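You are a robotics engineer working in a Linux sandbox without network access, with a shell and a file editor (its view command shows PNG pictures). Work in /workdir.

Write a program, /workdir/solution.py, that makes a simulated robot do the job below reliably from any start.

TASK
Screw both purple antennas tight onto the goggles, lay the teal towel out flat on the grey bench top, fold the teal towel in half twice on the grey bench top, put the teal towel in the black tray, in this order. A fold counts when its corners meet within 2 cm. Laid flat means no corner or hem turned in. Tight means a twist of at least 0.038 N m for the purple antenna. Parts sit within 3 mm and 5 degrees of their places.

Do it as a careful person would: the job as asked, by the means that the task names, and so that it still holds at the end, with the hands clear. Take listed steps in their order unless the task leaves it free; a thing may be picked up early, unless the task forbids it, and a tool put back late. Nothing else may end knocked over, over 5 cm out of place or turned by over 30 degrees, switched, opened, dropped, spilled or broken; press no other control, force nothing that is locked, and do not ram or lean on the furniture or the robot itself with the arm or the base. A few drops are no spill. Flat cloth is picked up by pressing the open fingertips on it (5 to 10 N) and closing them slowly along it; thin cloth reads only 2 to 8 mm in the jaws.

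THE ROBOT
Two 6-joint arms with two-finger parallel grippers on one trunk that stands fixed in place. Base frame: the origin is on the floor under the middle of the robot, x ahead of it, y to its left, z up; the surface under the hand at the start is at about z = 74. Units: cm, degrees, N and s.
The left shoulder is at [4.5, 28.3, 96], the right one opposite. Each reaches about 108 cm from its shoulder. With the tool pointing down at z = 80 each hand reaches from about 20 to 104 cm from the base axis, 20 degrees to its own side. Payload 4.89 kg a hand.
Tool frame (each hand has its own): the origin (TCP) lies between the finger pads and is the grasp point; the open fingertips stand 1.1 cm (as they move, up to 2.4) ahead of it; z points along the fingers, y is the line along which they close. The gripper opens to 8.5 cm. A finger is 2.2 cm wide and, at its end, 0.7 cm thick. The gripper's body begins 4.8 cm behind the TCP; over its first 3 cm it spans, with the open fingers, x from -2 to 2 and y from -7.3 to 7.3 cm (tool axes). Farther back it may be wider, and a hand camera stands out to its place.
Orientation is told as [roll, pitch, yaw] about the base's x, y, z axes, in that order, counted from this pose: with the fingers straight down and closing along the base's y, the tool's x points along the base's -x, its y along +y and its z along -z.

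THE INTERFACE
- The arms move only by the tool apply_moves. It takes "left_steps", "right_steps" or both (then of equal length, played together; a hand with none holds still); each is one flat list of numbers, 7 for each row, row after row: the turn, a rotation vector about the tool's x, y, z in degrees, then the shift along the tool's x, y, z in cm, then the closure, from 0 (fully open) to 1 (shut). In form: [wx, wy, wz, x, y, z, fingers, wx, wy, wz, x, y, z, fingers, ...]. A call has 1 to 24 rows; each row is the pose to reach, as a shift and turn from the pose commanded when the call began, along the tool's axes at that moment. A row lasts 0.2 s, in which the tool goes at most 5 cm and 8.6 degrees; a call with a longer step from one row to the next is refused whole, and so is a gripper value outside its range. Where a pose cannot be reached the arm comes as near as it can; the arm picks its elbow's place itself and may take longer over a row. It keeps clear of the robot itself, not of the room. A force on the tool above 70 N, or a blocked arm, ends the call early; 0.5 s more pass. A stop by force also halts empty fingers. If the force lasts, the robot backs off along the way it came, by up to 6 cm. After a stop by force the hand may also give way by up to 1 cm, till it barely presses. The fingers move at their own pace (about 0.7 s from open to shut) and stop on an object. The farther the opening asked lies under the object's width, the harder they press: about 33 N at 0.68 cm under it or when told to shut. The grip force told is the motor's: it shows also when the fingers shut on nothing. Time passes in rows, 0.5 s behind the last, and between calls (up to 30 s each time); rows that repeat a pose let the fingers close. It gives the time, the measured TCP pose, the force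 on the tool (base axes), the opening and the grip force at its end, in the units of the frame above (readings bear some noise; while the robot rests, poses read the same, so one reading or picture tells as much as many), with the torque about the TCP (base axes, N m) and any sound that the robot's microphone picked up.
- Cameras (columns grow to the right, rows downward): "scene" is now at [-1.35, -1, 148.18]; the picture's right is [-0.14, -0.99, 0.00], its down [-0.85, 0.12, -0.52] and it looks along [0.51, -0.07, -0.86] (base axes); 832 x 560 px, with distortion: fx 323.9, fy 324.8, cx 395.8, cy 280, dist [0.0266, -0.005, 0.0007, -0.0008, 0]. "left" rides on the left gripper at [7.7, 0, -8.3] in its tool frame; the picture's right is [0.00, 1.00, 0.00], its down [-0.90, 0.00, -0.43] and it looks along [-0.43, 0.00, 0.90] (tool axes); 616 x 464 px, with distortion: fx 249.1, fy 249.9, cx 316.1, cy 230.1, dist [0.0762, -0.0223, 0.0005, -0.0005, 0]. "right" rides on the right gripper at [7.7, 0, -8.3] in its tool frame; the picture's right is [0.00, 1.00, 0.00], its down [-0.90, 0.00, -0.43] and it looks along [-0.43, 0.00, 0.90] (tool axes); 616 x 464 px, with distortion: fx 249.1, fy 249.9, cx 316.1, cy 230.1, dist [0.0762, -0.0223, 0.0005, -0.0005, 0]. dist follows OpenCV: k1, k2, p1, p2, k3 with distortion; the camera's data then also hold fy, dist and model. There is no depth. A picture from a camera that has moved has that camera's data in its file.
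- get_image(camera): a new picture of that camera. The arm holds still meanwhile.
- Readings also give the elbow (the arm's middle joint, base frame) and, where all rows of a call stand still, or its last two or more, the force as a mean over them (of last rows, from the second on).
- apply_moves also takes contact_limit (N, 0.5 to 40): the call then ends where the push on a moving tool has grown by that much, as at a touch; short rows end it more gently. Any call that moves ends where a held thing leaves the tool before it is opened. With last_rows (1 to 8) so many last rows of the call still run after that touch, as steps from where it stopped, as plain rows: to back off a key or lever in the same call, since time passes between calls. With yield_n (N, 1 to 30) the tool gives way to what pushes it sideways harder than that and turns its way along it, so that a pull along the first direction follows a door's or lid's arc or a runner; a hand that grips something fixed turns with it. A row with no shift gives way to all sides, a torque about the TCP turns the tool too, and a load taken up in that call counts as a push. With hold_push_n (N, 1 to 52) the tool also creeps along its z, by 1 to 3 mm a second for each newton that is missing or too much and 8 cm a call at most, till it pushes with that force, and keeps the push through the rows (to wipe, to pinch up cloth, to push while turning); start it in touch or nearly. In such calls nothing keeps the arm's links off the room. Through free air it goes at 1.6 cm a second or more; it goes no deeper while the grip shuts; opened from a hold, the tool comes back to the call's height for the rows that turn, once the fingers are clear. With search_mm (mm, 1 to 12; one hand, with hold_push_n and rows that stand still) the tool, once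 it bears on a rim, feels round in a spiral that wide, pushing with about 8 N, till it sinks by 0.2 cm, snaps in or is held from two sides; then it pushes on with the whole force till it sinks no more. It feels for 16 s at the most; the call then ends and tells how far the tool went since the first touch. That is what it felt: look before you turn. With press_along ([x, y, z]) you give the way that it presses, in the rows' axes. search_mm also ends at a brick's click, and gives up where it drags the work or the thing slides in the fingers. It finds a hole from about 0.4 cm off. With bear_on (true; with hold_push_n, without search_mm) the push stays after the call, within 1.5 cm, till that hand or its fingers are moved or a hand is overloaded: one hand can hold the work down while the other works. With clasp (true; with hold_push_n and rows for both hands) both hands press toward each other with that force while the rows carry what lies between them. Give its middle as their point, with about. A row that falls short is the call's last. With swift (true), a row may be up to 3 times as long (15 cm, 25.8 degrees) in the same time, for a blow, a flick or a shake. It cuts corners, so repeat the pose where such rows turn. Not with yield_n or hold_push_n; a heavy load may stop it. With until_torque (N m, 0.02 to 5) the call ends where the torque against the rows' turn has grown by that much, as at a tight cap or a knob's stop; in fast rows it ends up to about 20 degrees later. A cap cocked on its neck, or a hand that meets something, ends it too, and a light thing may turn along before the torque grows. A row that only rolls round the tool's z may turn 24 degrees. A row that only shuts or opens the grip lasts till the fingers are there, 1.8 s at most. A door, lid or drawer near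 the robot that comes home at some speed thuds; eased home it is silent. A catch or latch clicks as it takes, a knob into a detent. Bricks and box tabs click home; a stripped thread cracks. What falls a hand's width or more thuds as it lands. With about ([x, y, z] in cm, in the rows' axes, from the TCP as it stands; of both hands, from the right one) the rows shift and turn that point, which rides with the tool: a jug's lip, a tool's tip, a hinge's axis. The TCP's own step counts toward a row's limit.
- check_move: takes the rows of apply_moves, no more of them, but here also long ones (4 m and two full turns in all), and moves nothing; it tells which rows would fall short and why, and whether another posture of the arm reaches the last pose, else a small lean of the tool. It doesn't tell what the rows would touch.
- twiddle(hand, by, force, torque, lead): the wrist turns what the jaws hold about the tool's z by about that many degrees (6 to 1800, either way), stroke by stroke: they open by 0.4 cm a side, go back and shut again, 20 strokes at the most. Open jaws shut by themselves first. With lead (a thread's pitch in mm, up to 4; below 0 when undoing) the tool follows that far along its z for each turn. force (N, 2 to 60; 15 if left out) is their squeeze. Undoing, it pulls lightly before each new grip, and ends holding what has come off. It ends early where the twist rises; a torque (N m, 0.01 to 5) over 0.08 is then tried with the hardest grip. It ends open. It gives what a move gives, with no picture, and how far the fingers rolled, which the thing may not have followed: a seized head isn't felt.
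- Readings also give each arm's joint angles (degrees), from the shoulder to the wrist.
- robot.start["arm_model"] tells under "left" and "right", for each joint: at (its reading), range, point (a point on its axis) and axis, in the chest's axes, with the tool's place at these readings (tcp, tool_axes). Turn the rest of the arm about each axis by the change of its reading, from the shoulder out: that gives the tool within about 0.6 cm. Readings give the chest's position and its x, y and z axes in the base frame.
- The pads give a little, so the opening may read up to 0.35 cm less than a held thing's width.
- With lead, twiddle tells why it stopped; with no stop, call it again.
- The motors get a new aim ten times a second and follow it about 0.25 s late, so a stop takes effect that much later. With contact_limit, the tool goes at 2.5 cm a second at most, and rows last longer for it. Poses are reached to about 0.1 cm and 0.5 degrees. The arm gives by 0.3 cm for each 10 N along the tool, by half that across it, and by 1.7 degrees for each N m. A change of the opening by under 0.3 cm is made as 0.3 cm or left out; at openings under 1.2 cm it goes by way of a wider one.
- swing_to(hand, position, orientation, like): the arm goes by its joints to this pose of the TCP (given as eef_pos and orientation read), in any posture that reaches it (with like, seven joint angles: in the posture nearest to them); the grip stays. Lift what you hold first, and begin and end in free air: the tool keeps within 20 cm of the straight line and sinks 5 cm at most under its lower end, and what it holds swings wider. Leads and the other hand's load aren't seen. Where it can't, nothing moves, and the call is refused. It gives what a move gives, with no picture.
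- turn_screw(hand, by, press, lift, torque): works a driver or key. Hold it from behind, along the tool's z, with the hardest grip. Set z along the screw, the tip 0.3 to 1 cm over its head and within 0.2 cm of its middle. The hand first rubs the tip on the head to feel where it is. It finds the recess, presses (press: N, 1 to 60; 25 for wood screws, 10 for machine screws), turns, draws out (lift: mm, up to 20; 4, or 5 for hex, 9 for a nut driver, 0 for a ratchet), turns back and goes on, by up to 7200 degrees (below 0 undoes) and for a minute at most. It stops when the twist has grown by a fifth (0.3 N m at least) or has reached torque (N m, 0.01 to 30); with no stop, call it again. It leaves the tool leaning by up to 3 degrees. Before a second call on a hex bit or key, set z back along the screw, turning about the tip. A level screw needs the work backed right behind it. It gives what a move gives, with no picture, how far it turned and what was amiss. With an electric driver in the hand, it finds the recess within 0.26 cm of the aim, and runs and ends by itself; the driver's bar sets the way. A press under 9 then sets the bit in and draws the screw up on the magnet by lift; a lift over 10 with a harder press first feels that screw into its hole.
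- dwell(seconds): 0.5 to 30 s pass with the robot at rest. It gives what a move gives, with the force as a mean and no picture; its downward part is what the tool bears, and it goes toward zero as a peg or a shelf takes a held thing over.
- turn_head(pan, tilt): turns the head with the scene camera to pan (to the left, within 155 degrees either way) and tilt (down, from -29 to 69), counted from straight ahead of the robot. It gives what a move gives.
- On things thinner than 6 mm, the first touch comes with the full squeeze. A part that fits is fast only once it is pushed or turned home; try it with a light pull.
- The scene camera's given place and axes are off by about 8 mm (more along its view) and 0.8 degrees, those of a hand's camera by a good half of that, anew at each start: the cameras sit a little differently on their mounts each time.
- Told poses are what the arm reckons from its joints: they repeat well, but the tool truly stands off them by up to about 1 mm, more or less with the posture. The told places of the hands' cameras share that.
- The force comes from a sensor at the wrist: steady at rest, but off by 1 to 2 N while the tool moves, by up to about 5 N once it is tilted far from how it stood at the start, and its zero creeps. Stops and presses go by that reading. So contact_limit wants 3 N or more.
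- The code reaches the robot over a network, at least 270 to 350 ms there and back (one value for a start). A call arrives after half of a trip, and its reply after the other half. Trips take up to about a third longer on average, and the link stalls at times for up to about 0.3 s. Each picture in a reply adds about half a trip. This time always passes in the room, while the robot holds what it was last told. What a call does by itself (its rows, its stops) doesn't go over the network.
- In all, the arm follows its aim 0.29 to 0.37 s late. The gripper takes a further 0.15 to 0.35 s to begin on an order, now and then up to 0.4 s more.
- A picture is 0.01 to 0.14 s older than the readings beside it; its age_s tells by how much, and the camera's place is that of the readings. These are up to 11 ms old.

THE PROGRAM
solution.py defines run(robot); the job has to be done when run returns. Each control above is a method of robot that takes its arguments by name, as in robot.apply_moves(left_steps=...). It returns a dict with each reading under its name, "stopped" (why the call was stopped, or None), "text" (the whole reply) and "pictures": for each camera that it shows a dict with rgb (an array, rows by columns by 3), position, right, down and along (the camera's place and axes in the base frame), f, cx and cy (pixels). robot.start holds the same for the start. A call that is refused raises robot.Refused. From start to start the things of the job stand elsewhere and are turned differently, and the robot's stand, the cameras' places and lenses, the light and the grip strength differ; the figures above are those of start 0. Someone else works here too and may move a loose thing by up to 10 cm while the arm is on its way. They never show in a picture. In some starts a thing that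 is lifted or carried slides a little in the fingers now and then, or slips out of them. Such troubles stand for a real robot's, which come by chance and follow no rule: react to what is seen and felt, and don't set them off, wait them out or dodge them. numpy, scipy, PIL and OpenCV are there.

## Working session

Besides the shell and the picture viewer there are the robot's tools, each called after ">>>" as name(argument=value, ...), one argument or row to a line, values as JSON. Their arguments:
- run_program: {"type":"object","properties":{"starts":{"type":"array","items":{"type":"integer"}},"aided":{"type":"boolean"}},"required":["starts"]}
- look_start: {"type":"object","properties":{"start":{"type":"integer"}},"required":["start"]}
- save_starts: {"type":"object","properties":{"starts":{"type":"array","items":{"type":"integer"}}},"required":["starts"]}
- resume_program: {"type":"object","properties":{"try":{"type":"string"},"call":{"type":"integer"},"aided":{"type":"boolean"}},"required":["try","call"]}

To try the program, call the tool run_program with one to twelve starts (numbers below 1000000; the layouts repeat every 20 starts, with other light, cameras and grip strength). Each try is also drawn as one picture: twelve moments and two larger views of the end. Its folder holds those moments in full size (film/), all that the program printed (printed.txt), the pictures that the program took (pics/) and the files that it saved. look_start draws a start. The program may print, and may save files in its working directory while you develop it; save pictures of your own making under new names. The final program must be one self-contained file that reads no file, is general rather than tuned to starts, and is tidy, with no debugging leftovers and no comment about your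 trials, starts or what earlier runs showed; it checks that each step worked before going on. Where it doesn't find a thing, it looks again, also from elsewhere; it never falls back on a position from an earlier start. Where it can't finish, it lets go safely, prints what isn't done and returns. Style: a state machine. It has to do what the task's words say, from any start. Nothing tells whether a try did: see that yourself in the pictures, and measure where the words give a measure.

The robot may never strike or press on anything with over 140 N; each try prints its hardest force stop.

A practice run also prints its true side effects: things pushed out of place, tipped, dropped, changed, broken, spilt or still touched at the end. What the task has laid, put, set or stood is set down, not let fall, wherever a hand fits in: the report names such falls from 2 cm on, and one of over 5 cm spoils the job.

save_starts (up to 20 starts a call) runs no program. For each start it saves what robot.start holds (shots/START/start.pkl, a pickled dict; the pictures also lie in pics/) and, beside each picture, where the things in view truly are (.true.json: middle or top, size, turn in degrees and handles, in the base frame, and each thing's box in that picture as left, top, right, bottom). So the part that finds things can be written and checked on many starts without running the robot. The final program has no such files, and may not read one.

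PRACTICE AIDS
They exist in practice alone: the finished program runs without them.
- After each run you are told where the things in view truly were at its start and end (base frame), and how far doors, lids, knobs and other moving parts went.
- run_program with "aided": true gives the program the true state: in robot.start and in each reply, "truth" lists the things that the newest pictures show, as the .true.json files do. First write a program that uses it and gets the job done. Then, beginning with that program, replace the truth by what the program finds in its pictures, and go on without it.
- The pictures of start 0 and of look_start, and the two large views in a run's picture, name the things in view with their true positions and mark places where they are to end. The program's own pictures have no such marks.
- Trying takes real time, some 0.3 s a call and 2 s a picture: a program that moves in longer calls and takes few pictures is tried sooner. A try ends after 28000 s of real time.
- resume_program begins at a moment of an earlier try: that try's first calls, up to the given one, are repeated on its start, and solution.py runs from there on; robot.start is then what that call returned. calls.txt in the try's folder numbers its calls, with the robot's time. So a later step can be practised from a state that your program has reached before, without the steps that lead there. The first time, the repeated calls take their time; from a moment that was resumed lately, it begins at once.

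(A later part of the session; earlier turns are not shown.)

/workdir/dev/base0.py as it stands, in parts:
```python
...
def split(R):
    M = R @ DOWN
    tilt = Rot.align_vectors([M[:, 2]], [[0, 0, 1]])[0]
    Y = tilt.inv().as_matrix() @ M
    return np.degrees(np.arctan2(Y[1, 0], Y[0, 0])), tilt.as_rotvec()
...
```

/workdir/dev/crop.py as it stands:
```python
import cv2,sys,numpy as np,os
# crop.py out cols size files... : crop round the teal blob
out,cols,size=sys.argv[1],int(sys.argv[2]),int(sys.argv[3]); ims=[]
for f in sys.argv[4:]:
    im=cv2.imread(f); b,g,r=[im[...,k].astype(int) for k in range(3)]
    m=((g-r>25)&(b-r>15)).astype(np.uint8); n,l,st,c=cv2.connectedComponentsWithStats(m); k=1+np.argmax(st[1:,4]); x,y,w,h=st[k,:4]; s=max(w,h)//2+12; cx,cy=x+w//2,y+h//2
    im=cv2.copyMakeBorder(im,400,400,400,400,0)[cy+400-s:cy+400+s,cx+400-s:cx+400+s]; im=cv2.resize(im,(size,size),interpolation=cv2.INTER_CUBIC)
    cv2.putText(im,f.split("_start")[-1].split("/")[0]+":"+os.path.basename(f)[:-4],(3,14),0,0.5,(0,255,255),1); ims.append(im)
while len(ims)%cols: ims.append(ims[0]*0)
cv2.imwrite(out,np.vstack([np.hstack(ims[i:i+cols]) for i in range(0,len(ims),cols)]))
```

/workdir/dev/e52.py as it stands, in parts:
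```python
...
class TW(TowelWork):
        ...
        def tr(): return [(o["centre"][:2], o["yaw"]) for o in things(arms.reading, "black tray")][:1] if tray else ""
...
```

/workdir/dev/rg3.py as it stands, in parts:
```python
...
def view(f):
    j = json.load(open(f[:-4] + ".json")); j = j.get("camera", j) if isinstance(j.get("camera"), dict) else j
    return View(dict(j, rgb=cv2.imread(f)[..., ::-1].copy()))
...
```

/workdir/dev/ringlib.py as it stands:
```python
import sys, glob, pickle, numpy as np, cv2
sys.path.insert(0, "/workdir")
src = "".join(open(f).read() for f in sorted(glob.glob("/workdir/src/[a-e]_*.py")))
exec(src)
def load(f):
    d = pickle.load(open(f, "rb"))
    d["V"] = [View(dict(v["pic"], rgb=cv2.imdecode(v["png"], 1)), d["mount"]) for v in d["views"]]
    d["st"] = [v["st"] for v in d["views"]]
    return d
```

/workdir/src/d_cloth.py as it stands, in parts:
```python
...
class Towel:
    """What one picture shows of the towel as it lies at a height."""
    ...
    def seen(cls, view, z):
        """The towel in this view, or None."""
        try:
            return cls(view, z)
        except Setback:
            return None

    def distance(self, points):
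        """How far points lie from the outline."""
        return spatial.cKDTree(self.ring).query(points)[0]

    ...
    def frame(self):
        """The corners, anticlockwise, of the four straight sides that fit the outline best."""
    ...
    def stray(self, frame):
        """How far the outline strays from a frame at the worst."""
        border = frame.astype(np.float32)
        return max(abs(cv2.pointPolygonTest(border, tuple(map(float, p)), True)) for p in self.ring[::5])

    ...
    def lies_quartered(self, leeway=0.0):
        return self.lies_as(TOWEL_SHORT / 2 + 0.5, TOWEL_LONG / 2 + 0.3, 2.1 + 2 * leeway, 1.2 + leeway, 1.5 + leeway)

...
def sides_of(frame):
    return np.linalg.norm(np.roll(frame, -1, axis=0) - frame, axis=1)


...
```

View /workdir/v/rej_b.png

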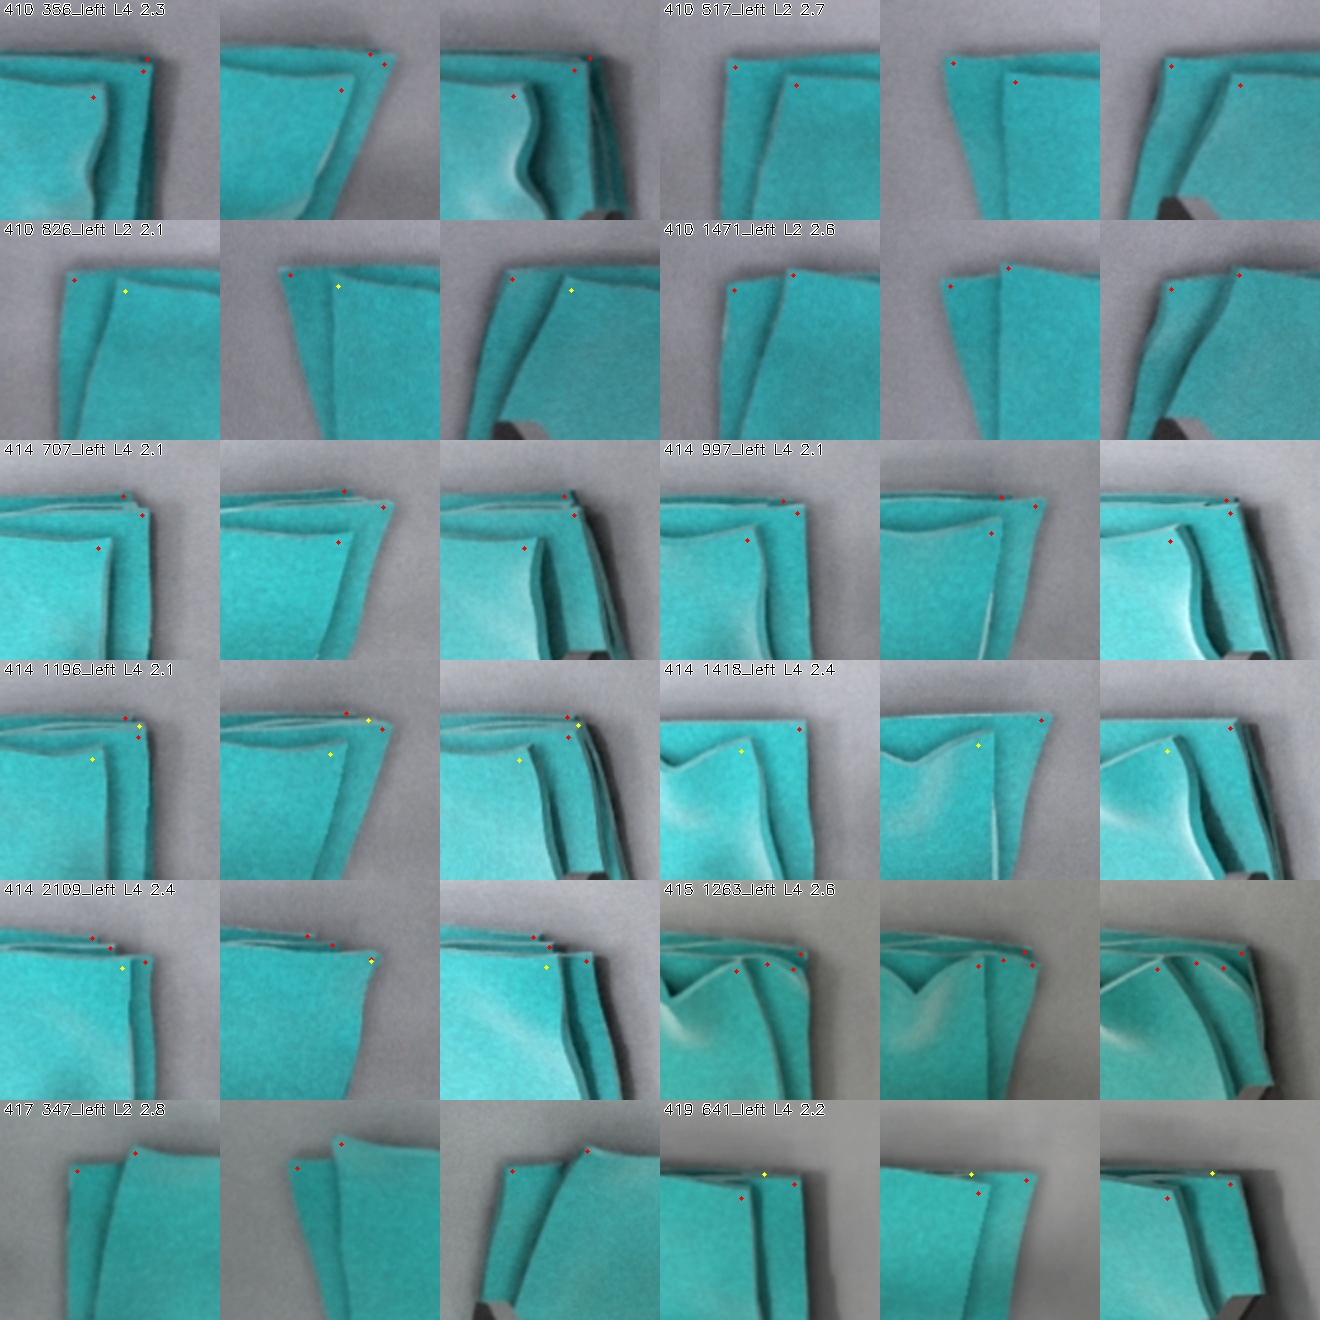

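View /workdir/v/rej_t.png

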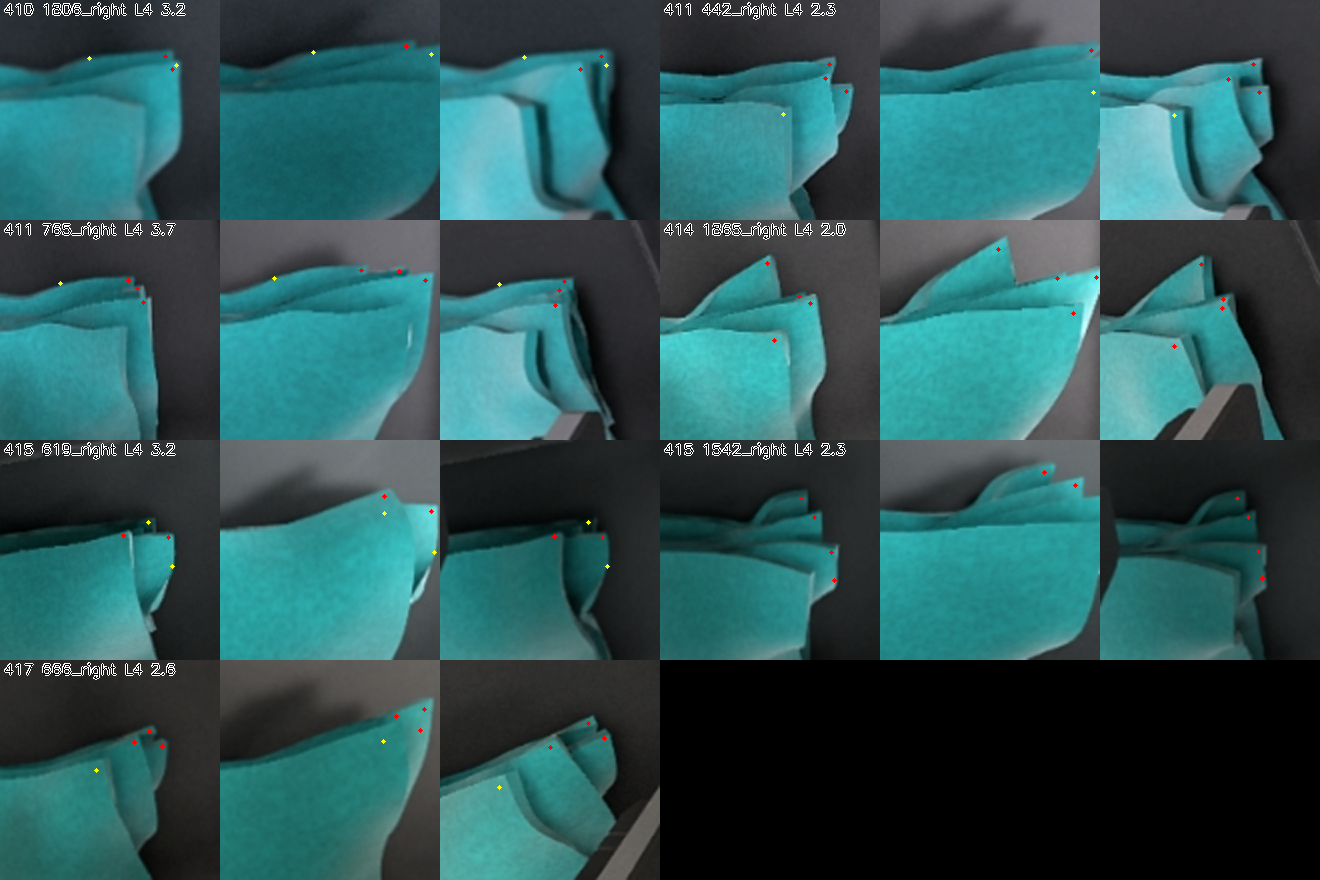

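```bash
cd /workdir; cat > dev/rg5.py <<'E'
import sys; sys.path.insert(0,"/workdir/dev")
from rg3 import *
out=[]
for run in sorted(glob.glob("runs/074_start*")):
    fs = sorted((f for f in glob.glob(run + "/pics/*.png") if "scene" not in f), key=lambda f: int(os.path.basename(f).split("_")[0]))
    n=lambda f:int(os.path.basename(f).split("_")[0])
    for a,b in zip(fs,fs[1:]):
        if "right" in a and "right" in b and n(b)==n(a)+1 and n(a)>200:
            t=Towel.seen(view(b),75.5)
            if t is None: print(b,"none"); continue
            fr=t.frame(); ok=t.lies_quartered(0.8)
            print(b[14:],np.sort(sides_of(fr)).round(1),"stray %.1f cut %.1f"%(t.stray(fr),t.distance(fr).max()),ok,t.middle.round(0))
            if not ok: out.append(b)
os.system("python3 dev/crop.py v/tr.png 4 330 "+" ".join(out))
E
python3 dev/rg5.py
```

```text
410/pics/1264_right.png [14.5 17.5 18.6 23.8] stray 1.1 cut 1.7 True [ 54. -45.]
410/pics/1806_right.png [13.2 17.3 21.3 21.3] stray 1.2 cut 1.6 True [ 55. -46.]
410/pics/2228_right.png [15.3 17.7 19.1 24.3] stray 1.3 cut 2.5 False [ 57. -46.]
411/pics/442_right.png [12.3 16.6 20.4 20.8] stray 1.3 cut 1.6 True [ 55. -55.]
411/pics/765_right.png [13.5 16.6 21.  21.6] stray 0.9 cut 1.5 True [ 55. -55.]
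411/pics/1032_right.png [14.6 15.7 21.2 21.6] stray 1.5 cut 2.1 True [ 55. -56.]
412/pics/403_right.png [13.5 15.9 21.  21.4] stray 0.8 cut 1.2 True [ 39. -36.]
413/pics/477_right.png [12.2 17.  19.5 21.1] stray 2.0 cut 1.8 True [ 51. -45.]
414/pics/431_right.png [12.7 17.9 19.6 20.7] stray 1.4 cut 2.4 False [ 60. -57.]
414/pics/1662_right.png [11.4 17.3 20.3 20.9] stray 1.4 cut 2.3 False [ 60. -55.]
414/pics/1865_right.png [13.3 15.9 19.7 21.7] stray 1.2 cut 1.4 True [ 59. -56.]
415/pics/619_right.png [12.4 16.9 20.6 21.4] stray 1.1 cut 1.8 True [ 40. -46.]
415/pics/845_right.png [13.5 16.8 18.4 21.6] stray 1.2 cut 2.1 False [ 41. -45.]
415/pics/1542_right.png [13.  16.5 20.5 20.9] stray 1.1 cut 1.5 True [ 40. -46.]
415/pics/1965_right.png [13.  16.2 21.7 21.8] stray 0.7 cut 1.2 True [ 40. -44.]
416/pics/429_right.png [14.3 15.2 21.1 21.3] stray 0.6 cut 0.9 True [ 44. -55.]
417/pics/666_right.png [11.4 17.2 19.9 21. ] stray 1.3 cut 2.3 False [ 46. -45.]
417/pics/976_right.png [14.7 15.1 21.  21.5] stray 0.6 cut 0.7 True [ 46. -45.]
418/pics/436_right.png [13.5 16.8 19.7 20.5] stray 1.1 cut 1.7 True [ 55. -57.]
419/pics/970_right.png [14.4 16.5 20.6 21.4] stray 1.0 cut 1.5 True [ 59. -34.]
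```

View /workdir/v/tr.png

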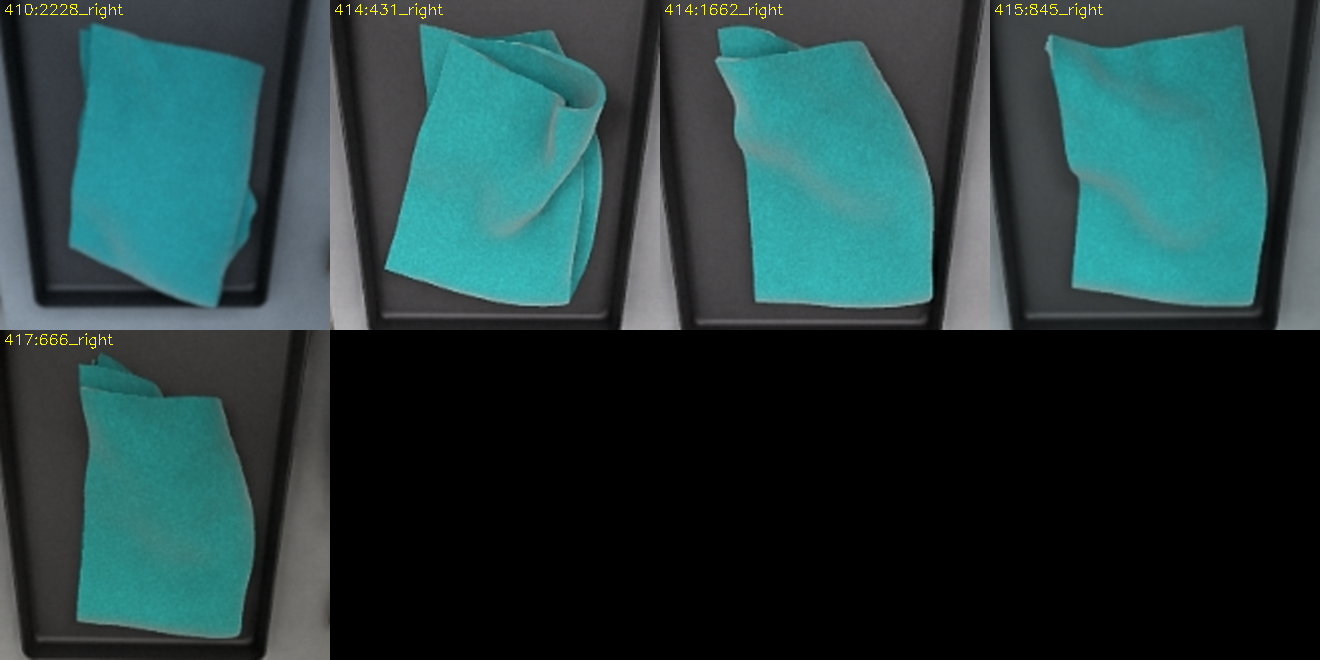

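```bash
cd /workdir && cat src/h_main.py && cat dev/final.sh
```

```text
# ---------------------------------------------------------------- the job

STEPS = ("screw the antennas on", "lay the towel flat", "fold the towel twice", "put the towel in the tray")


class Job:
    """The state machine. Each state is a method that returns the next state, the last one None."""

    MOST_STATES, MOST_SETBACKS, MOST_REFOLDS = 160, 16, 6

    def __init__(self, robot):
        self.robot, self.arms = robot, Arms(robot)
        self.site = Site(self.arms)
        self.antennas, self.cloth = None, TowelWork(self.arms, self.site)
        self.undone = list(STEPS)
        self.antenna = self.place = self.stud = self.towel = None
        self.setbacks = self.misses = self.lays = self.bunches = self.folds = self.refolds = 0
        self.gap = np.inf

    def run(self):
        state = self.prepare
        for _ in range(self.MOST_STATES):
            log("STATE", state.__name__, "t %.0f" % self.arms.reading["t"])  # dev
            try:
                state = state()
            except (Setback, self.robot.Refused) as trouble:
                log("SETBACK", trouble, brief(self.arms, LEFT), brief(self.arms, RIGHT), ants(self.arms), tw(self.arms)); self.arms.view("scene")  # dev
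                print("setback:", str(trouble)[:70])
                self.setbacks += 1
                state = self.recover if self.setbacks <= self.MOST_SETBACKS else None
            if state is None:
                break
        self.finish()

    def working_on_towel(self):
        return STEPS[0] not in self.undone

    # Setting out, recovering and ending.

    def prepare(self):
        arms, site = self.arms, self.site
        for hand in HANDS:
            if not arms.calibrate(hand):
                arms.mount.pop(hand)
        arms.move(self.cloth.park(LEFT))
        site.survey()
        site.feel_top(site.free_spot())
        self.antennas = AntennaWork(arms, site)
        return self.choose_antenna

    def let_go(self):
        self.arms.rest(hands=HANDS)
        (self.antennas if self.antennas and not self.working_on_towel() else self.cloth).let_go()

    def recover(self):
        self.let_go()
        if self.antennas is None:
            return self.prepare
        if self.undone == [STEPS[3]]:
            self.arms.move(self.cloth.park(LEFT))
            return self.check_tray
        return self.inspect if self.working_on_towel() else self.survey

    def finish(self):
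        try:
            self.let_go()
            self.arms.move({**self.cloth.park(LEFT), **self.cloth.park(RIGHT)})
        except (Setback, self.robot.Refused) as trouble:
            print("the hands could not be parked:", trouble)
        print("not done: " + ", ".join(self.undone) if self.undone else "the job is done")

    # The antennas.

    def survey(self):
        self.site.survey()
        return self.choose_antenna

    def choose_antenna(self):
        site, goggles = self.site, self.site.goggles
        if self.stud is not None:
            self.stud = min(goggles.studs, key=lambda stud: norm(stud - self.stud))
            if not any(stud is self.stud for stud in goggles.bare):
                return self.take_seated
            self.stud = None
        if not goggles.bare:
            self.undone, self.misses = list(STEPS[1:]), 0
            self.place = site.teal.mean(axis=0) if len(site.teal) else self.cloth.lane()
            return self.inspect
        self.antennas.spot = site.free_spot()
        self.place = min(site.caps, key=lambda cap: norm(cap - self.antennas.spot), default=goggles.middle)
        return self.examine

    def examine(self):
        site, work = self.site, self.antennas
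        self.antenna = work.examine(self.place, self.misses)
        if self.antenna is None:
            self.misses += 1
            self.place = site.search("a loose antenna", lambda view: min(
                find_caps(view, site.z, site.goggles), key=lambda cap: norm(cap - self.place), default=None), self.place, 26.0)
            return self.survey if self.misses % 3 == 0 else self.examine
        if self.antenna.slope > 65.0:
            return self.seat
        return self.stand if work.ready_to_stand(self.antenna) else self.fetch

    def fetch(self):
        self.antennas.fetch(self.antenna, self.setbacks)
        self.place = self.antennas.spot
        return self.examine

    def stand(self):
        self.antennas.stand(self.antenna)
        self.place = self.antennas.spot
        return self.examine

    def seat(self):
        work = self.antennas
        foot = work.take_upright(self.antenna)
        rims = work.seen_in_hand(self.arms.view(RIGHT))
        self.stud = work.locate_stud(rims)
        work.seat(self.stud, foot, rims)
        return self.tighten

    def take_seated(self):
        self.antennas.take_upright(self.antennas.locate_seated(self.stud))
        return self.tighten

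    def tighten(self):
        self.antennas.screw()
        self.stud = None
        return self.survey

    # The towel.

    def fold_will_do(self, hand, towel, toward, layers):
        """Whether a fold's corners meet; after many new beginnings a fold is taken as it is."""
        self.gap = self.cloth.corner_gap(hand, towel, toward, layers)
        self.refolds += self.gap > FOLD_GAP
        print(f"the corners of {layers} layers lie {self.gap:.1f} cm apart")
        return self.gap <= FOLD_GAP or self.refolds > self.MOST_REFOLDS

    def inspect(self):
        """See how far the towel has come; whatever is not as it should be is spread anew."""
        self.towel = towel = self.cloth.look(self.place)
        self.undone = list(STEPS[1:])
        if towel is None:
            return self.retrieve
        self.place = towel.middle
        seen(towel, self.folds)  # dev
        if self.folds == 2 and towel.lies_quartered() and self.fold_will_do(LEFT, towel, (-1.0, 1.0), 4):
            self.undone = list(STEPS[3:])
            return self.stow
        if self.folds >= 1 and towel.lies_halved() and self.fold_will_do(LEFT, towel, (-1.0, -1.0), 2):
            self.undone = list(STEPS[2:])
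            return self.fold_again
        self.folds = 0
        if towel.lies_flat():
            self.undone = list(STEPS[2:])
            return self.fold_once
        return self.spread

    def retrieve(self):
        self.folds = self.lays = self.misses = 0
        self.cloth.retrieve(self.place)
        self.place = self.cloth.lane() - (0.0, 12.0)
        return self.inspect

    def spread(self):
        """Lay the towel by a long hem if one shows, else open it by a tip; after a miss try the next best way."""
        cloth = self.cloth
        hem = self.towel.hem_to_lay_by(trust_folds=self.lays == 0) if self.lays < 3 else None
        ways = ([hem] if hem else []) + cloth.free_corners(self.towel)[:2]
        if self.misses >= len(ways):
            return self.retrieve
        way = ways[self.misses]
        self.place, self.lays, self.misses = cloth.lane(), self.lays + 1 if way is hem else 0, self.misses + 1
        if way is hem:
            cloth.lay_flat(*hem)
        else:
            cloth.open_heap(way)
        self.misses = 0
        return self.inspect

    def fold_once(self):
        strip = self.cloth.fold_once(self.towel, choosy=self.bunches < 2)
        if strip is None:
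            self.place, self.bunches = self.cloth.lane(), self.bunches + 1
        else:
            self.place, self.folds, self.lays, self.bunches = strip, 1, 0, 0
        return self.inspect

    def fold_again(self):
        self.place = self.cloth.fold_again(self.towel) + (TOWEL_SHORT / 4, -TOWEL_LONG / 4)
        self.folds = 2
        return self.inspect

    def stow(self):
        self.cloth.stow(self.towel)
        return self.check_tray

    def check_tray(self):
        site = self.site
        site.find_tray_again()
        towel = Towel.seen(self.arms.view(RIGHT), site.z + 1.5)
        if towel is None or norm(towel.middle - site.tray) > TRAY_LONG:
            return self.inspect
        seen(towel, "tray"); log("TRAY", (towel.middle - site.tray).round(1), site.in_tray(towel.ring))  # dev
        if (site.in_tray(towel.ring) and towel.lies_quartered(leeway=0.8)
                and self.fold_will_do(RIGHT, towel, -heading(site.tray_heading + 45.0), 4)):
            self.undone = [] if self.gap <= FOLD_GAP else [STEPS[2]]
            return None
        self.undone, self.place = list(STEPS[1:]), towel.middle
        return self.retrieve


def run(robot):
    Job(robot).run()
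#!/bin/bash
cd /workdir; cat src/[a-y]_*.py | grep -v '  # dev$' > solution.py; python3 -m py_compile solution.py; grep -n 'log(\b\|P\["\|rep\b\|truth' solution.py | grep -v np.log; python3 -m pyflakes solution.py 2>/dev/null; wc -l solution.py; date
```

```bash
cd /workdir && grep -n "OFFSET\|line + 0.7\|leeway\|doubt" src/*.py && sed -n '/def find_tips/,/^def /p' src/d_cloth.py
```

```text
src/a_head.py:26:HAND_LENGTH, WRIST_BACK, WRIST_OFFSET, ARM_SPAN = 24.2, 10.0, 13.4, 80.0
src/c_arms.py:46:        return azimuth(out) + SIDE[hand] * np.degrees(np.arcsin(min(1.0, WRIST_OFFSET / norm(out))))
src/c_arms.py:64:        wrist = wrist + WRIST_BACK * unit(np.cross(across, axes[:, 2])) + SIDE[hand] * WRIST_OFFSET * across
src/d_cloth.py:126:    def lies_quartered(self, leeway=0.0):
src/d_cloth.py:127:        return self.lies_as(TOWEL_SHORT / 2 + 0.5, TOWEL_LONG / 2 + 0.3, 2.1 + 2 * leeway, 1.2 + leeway, 1.5 + leeway)
src/d_cloth.py:207:    doubt = 3.0 * np.maximum((points[:, :2] - corner) @ sides[0] - 1.3, 0.0)
src/d_cloth.py:209:        support = sum(votes[:, owner == k].max(axis=1, initial=0.0) for k in range(len(views))) - doubt
src/g_towel.py:262:    OFFSET = 0.9  # The first fold lays the upper layer so far to the left; the second fold's bend takes that up.
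src/g_towel.py:421:        end = (tips[LEFT] + tips[RIGHT]) / 2 + self.OFFSET * heading(line) - 0.4 * back
src/g_towel.py:422:        self.carry([(end + run * back, clearance, line + 0.7) for run, clearance in ((4, 4.5), (1.2, 2.1), (0, 0.6))], step=1.5)
src/h_main.py:209:        if (site.in_tray(towel.ring) and towel.lies_quartered(leeway=0.8)
def find_tips(views, corner, sides, z, most):
    """The tips of the layers at a corner: the points in which the sightlines of many views meet.

    Points well along the first, shorter side need more support, since the fingers leave ridges there.
    """
    lines = [(k, np.eye(3) - np.outer(ray, ray), weight) for k, view in enumerate(views)
             for ray, weight in tip_sightlines(view, corner, sides, z + 2.0)]
    if not lines:
        return []
    owner, across, weights = map(np.array, zip(*lines))
    offsets = np.einsum("nij,nj->ni", across, [views[k].position for k in owner])
    first, second = np.nonzero(owner[:, None] < owner)
    points = np.linalg.solve(across[first] + across[second] + 1e-9 * np.eye(3), (offsets[first] + offsets[second])[..., None])[..., 0]
    points = points[(np.abs(points[:, 2] - z - 3.3) < 3.7) & (np.linalg.norm(points[:, :2] - corner, axis=1) < 4.5)]
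    misses = np.linalg.norm(np.einsum("nij,pj->pni", across, points) - offsets, axis=2)
    votes, tips = weights * np.exp(-0.5 * (misses / 0.14) ** 2), []
    doubt = 3.0 * np.maximum((points[:, :2] - corner) @ sides[0] - 1.3, 0.0)
    while len(tips) < most:
        support = sum(votes[:, owner == k].max(axis=1, initial=0.0) for k in range(len(views))) - doubt
        if support.max(initial=0.0) < 2.0:
            break
        best = np.argmax(support)
        tips.append(np.linalg.solve(np.einsum("n,nij->ij", votes[best], across), votes[best] @ offsets))
        votes = votes * (misses[best] > 0.3)
    return tips
```

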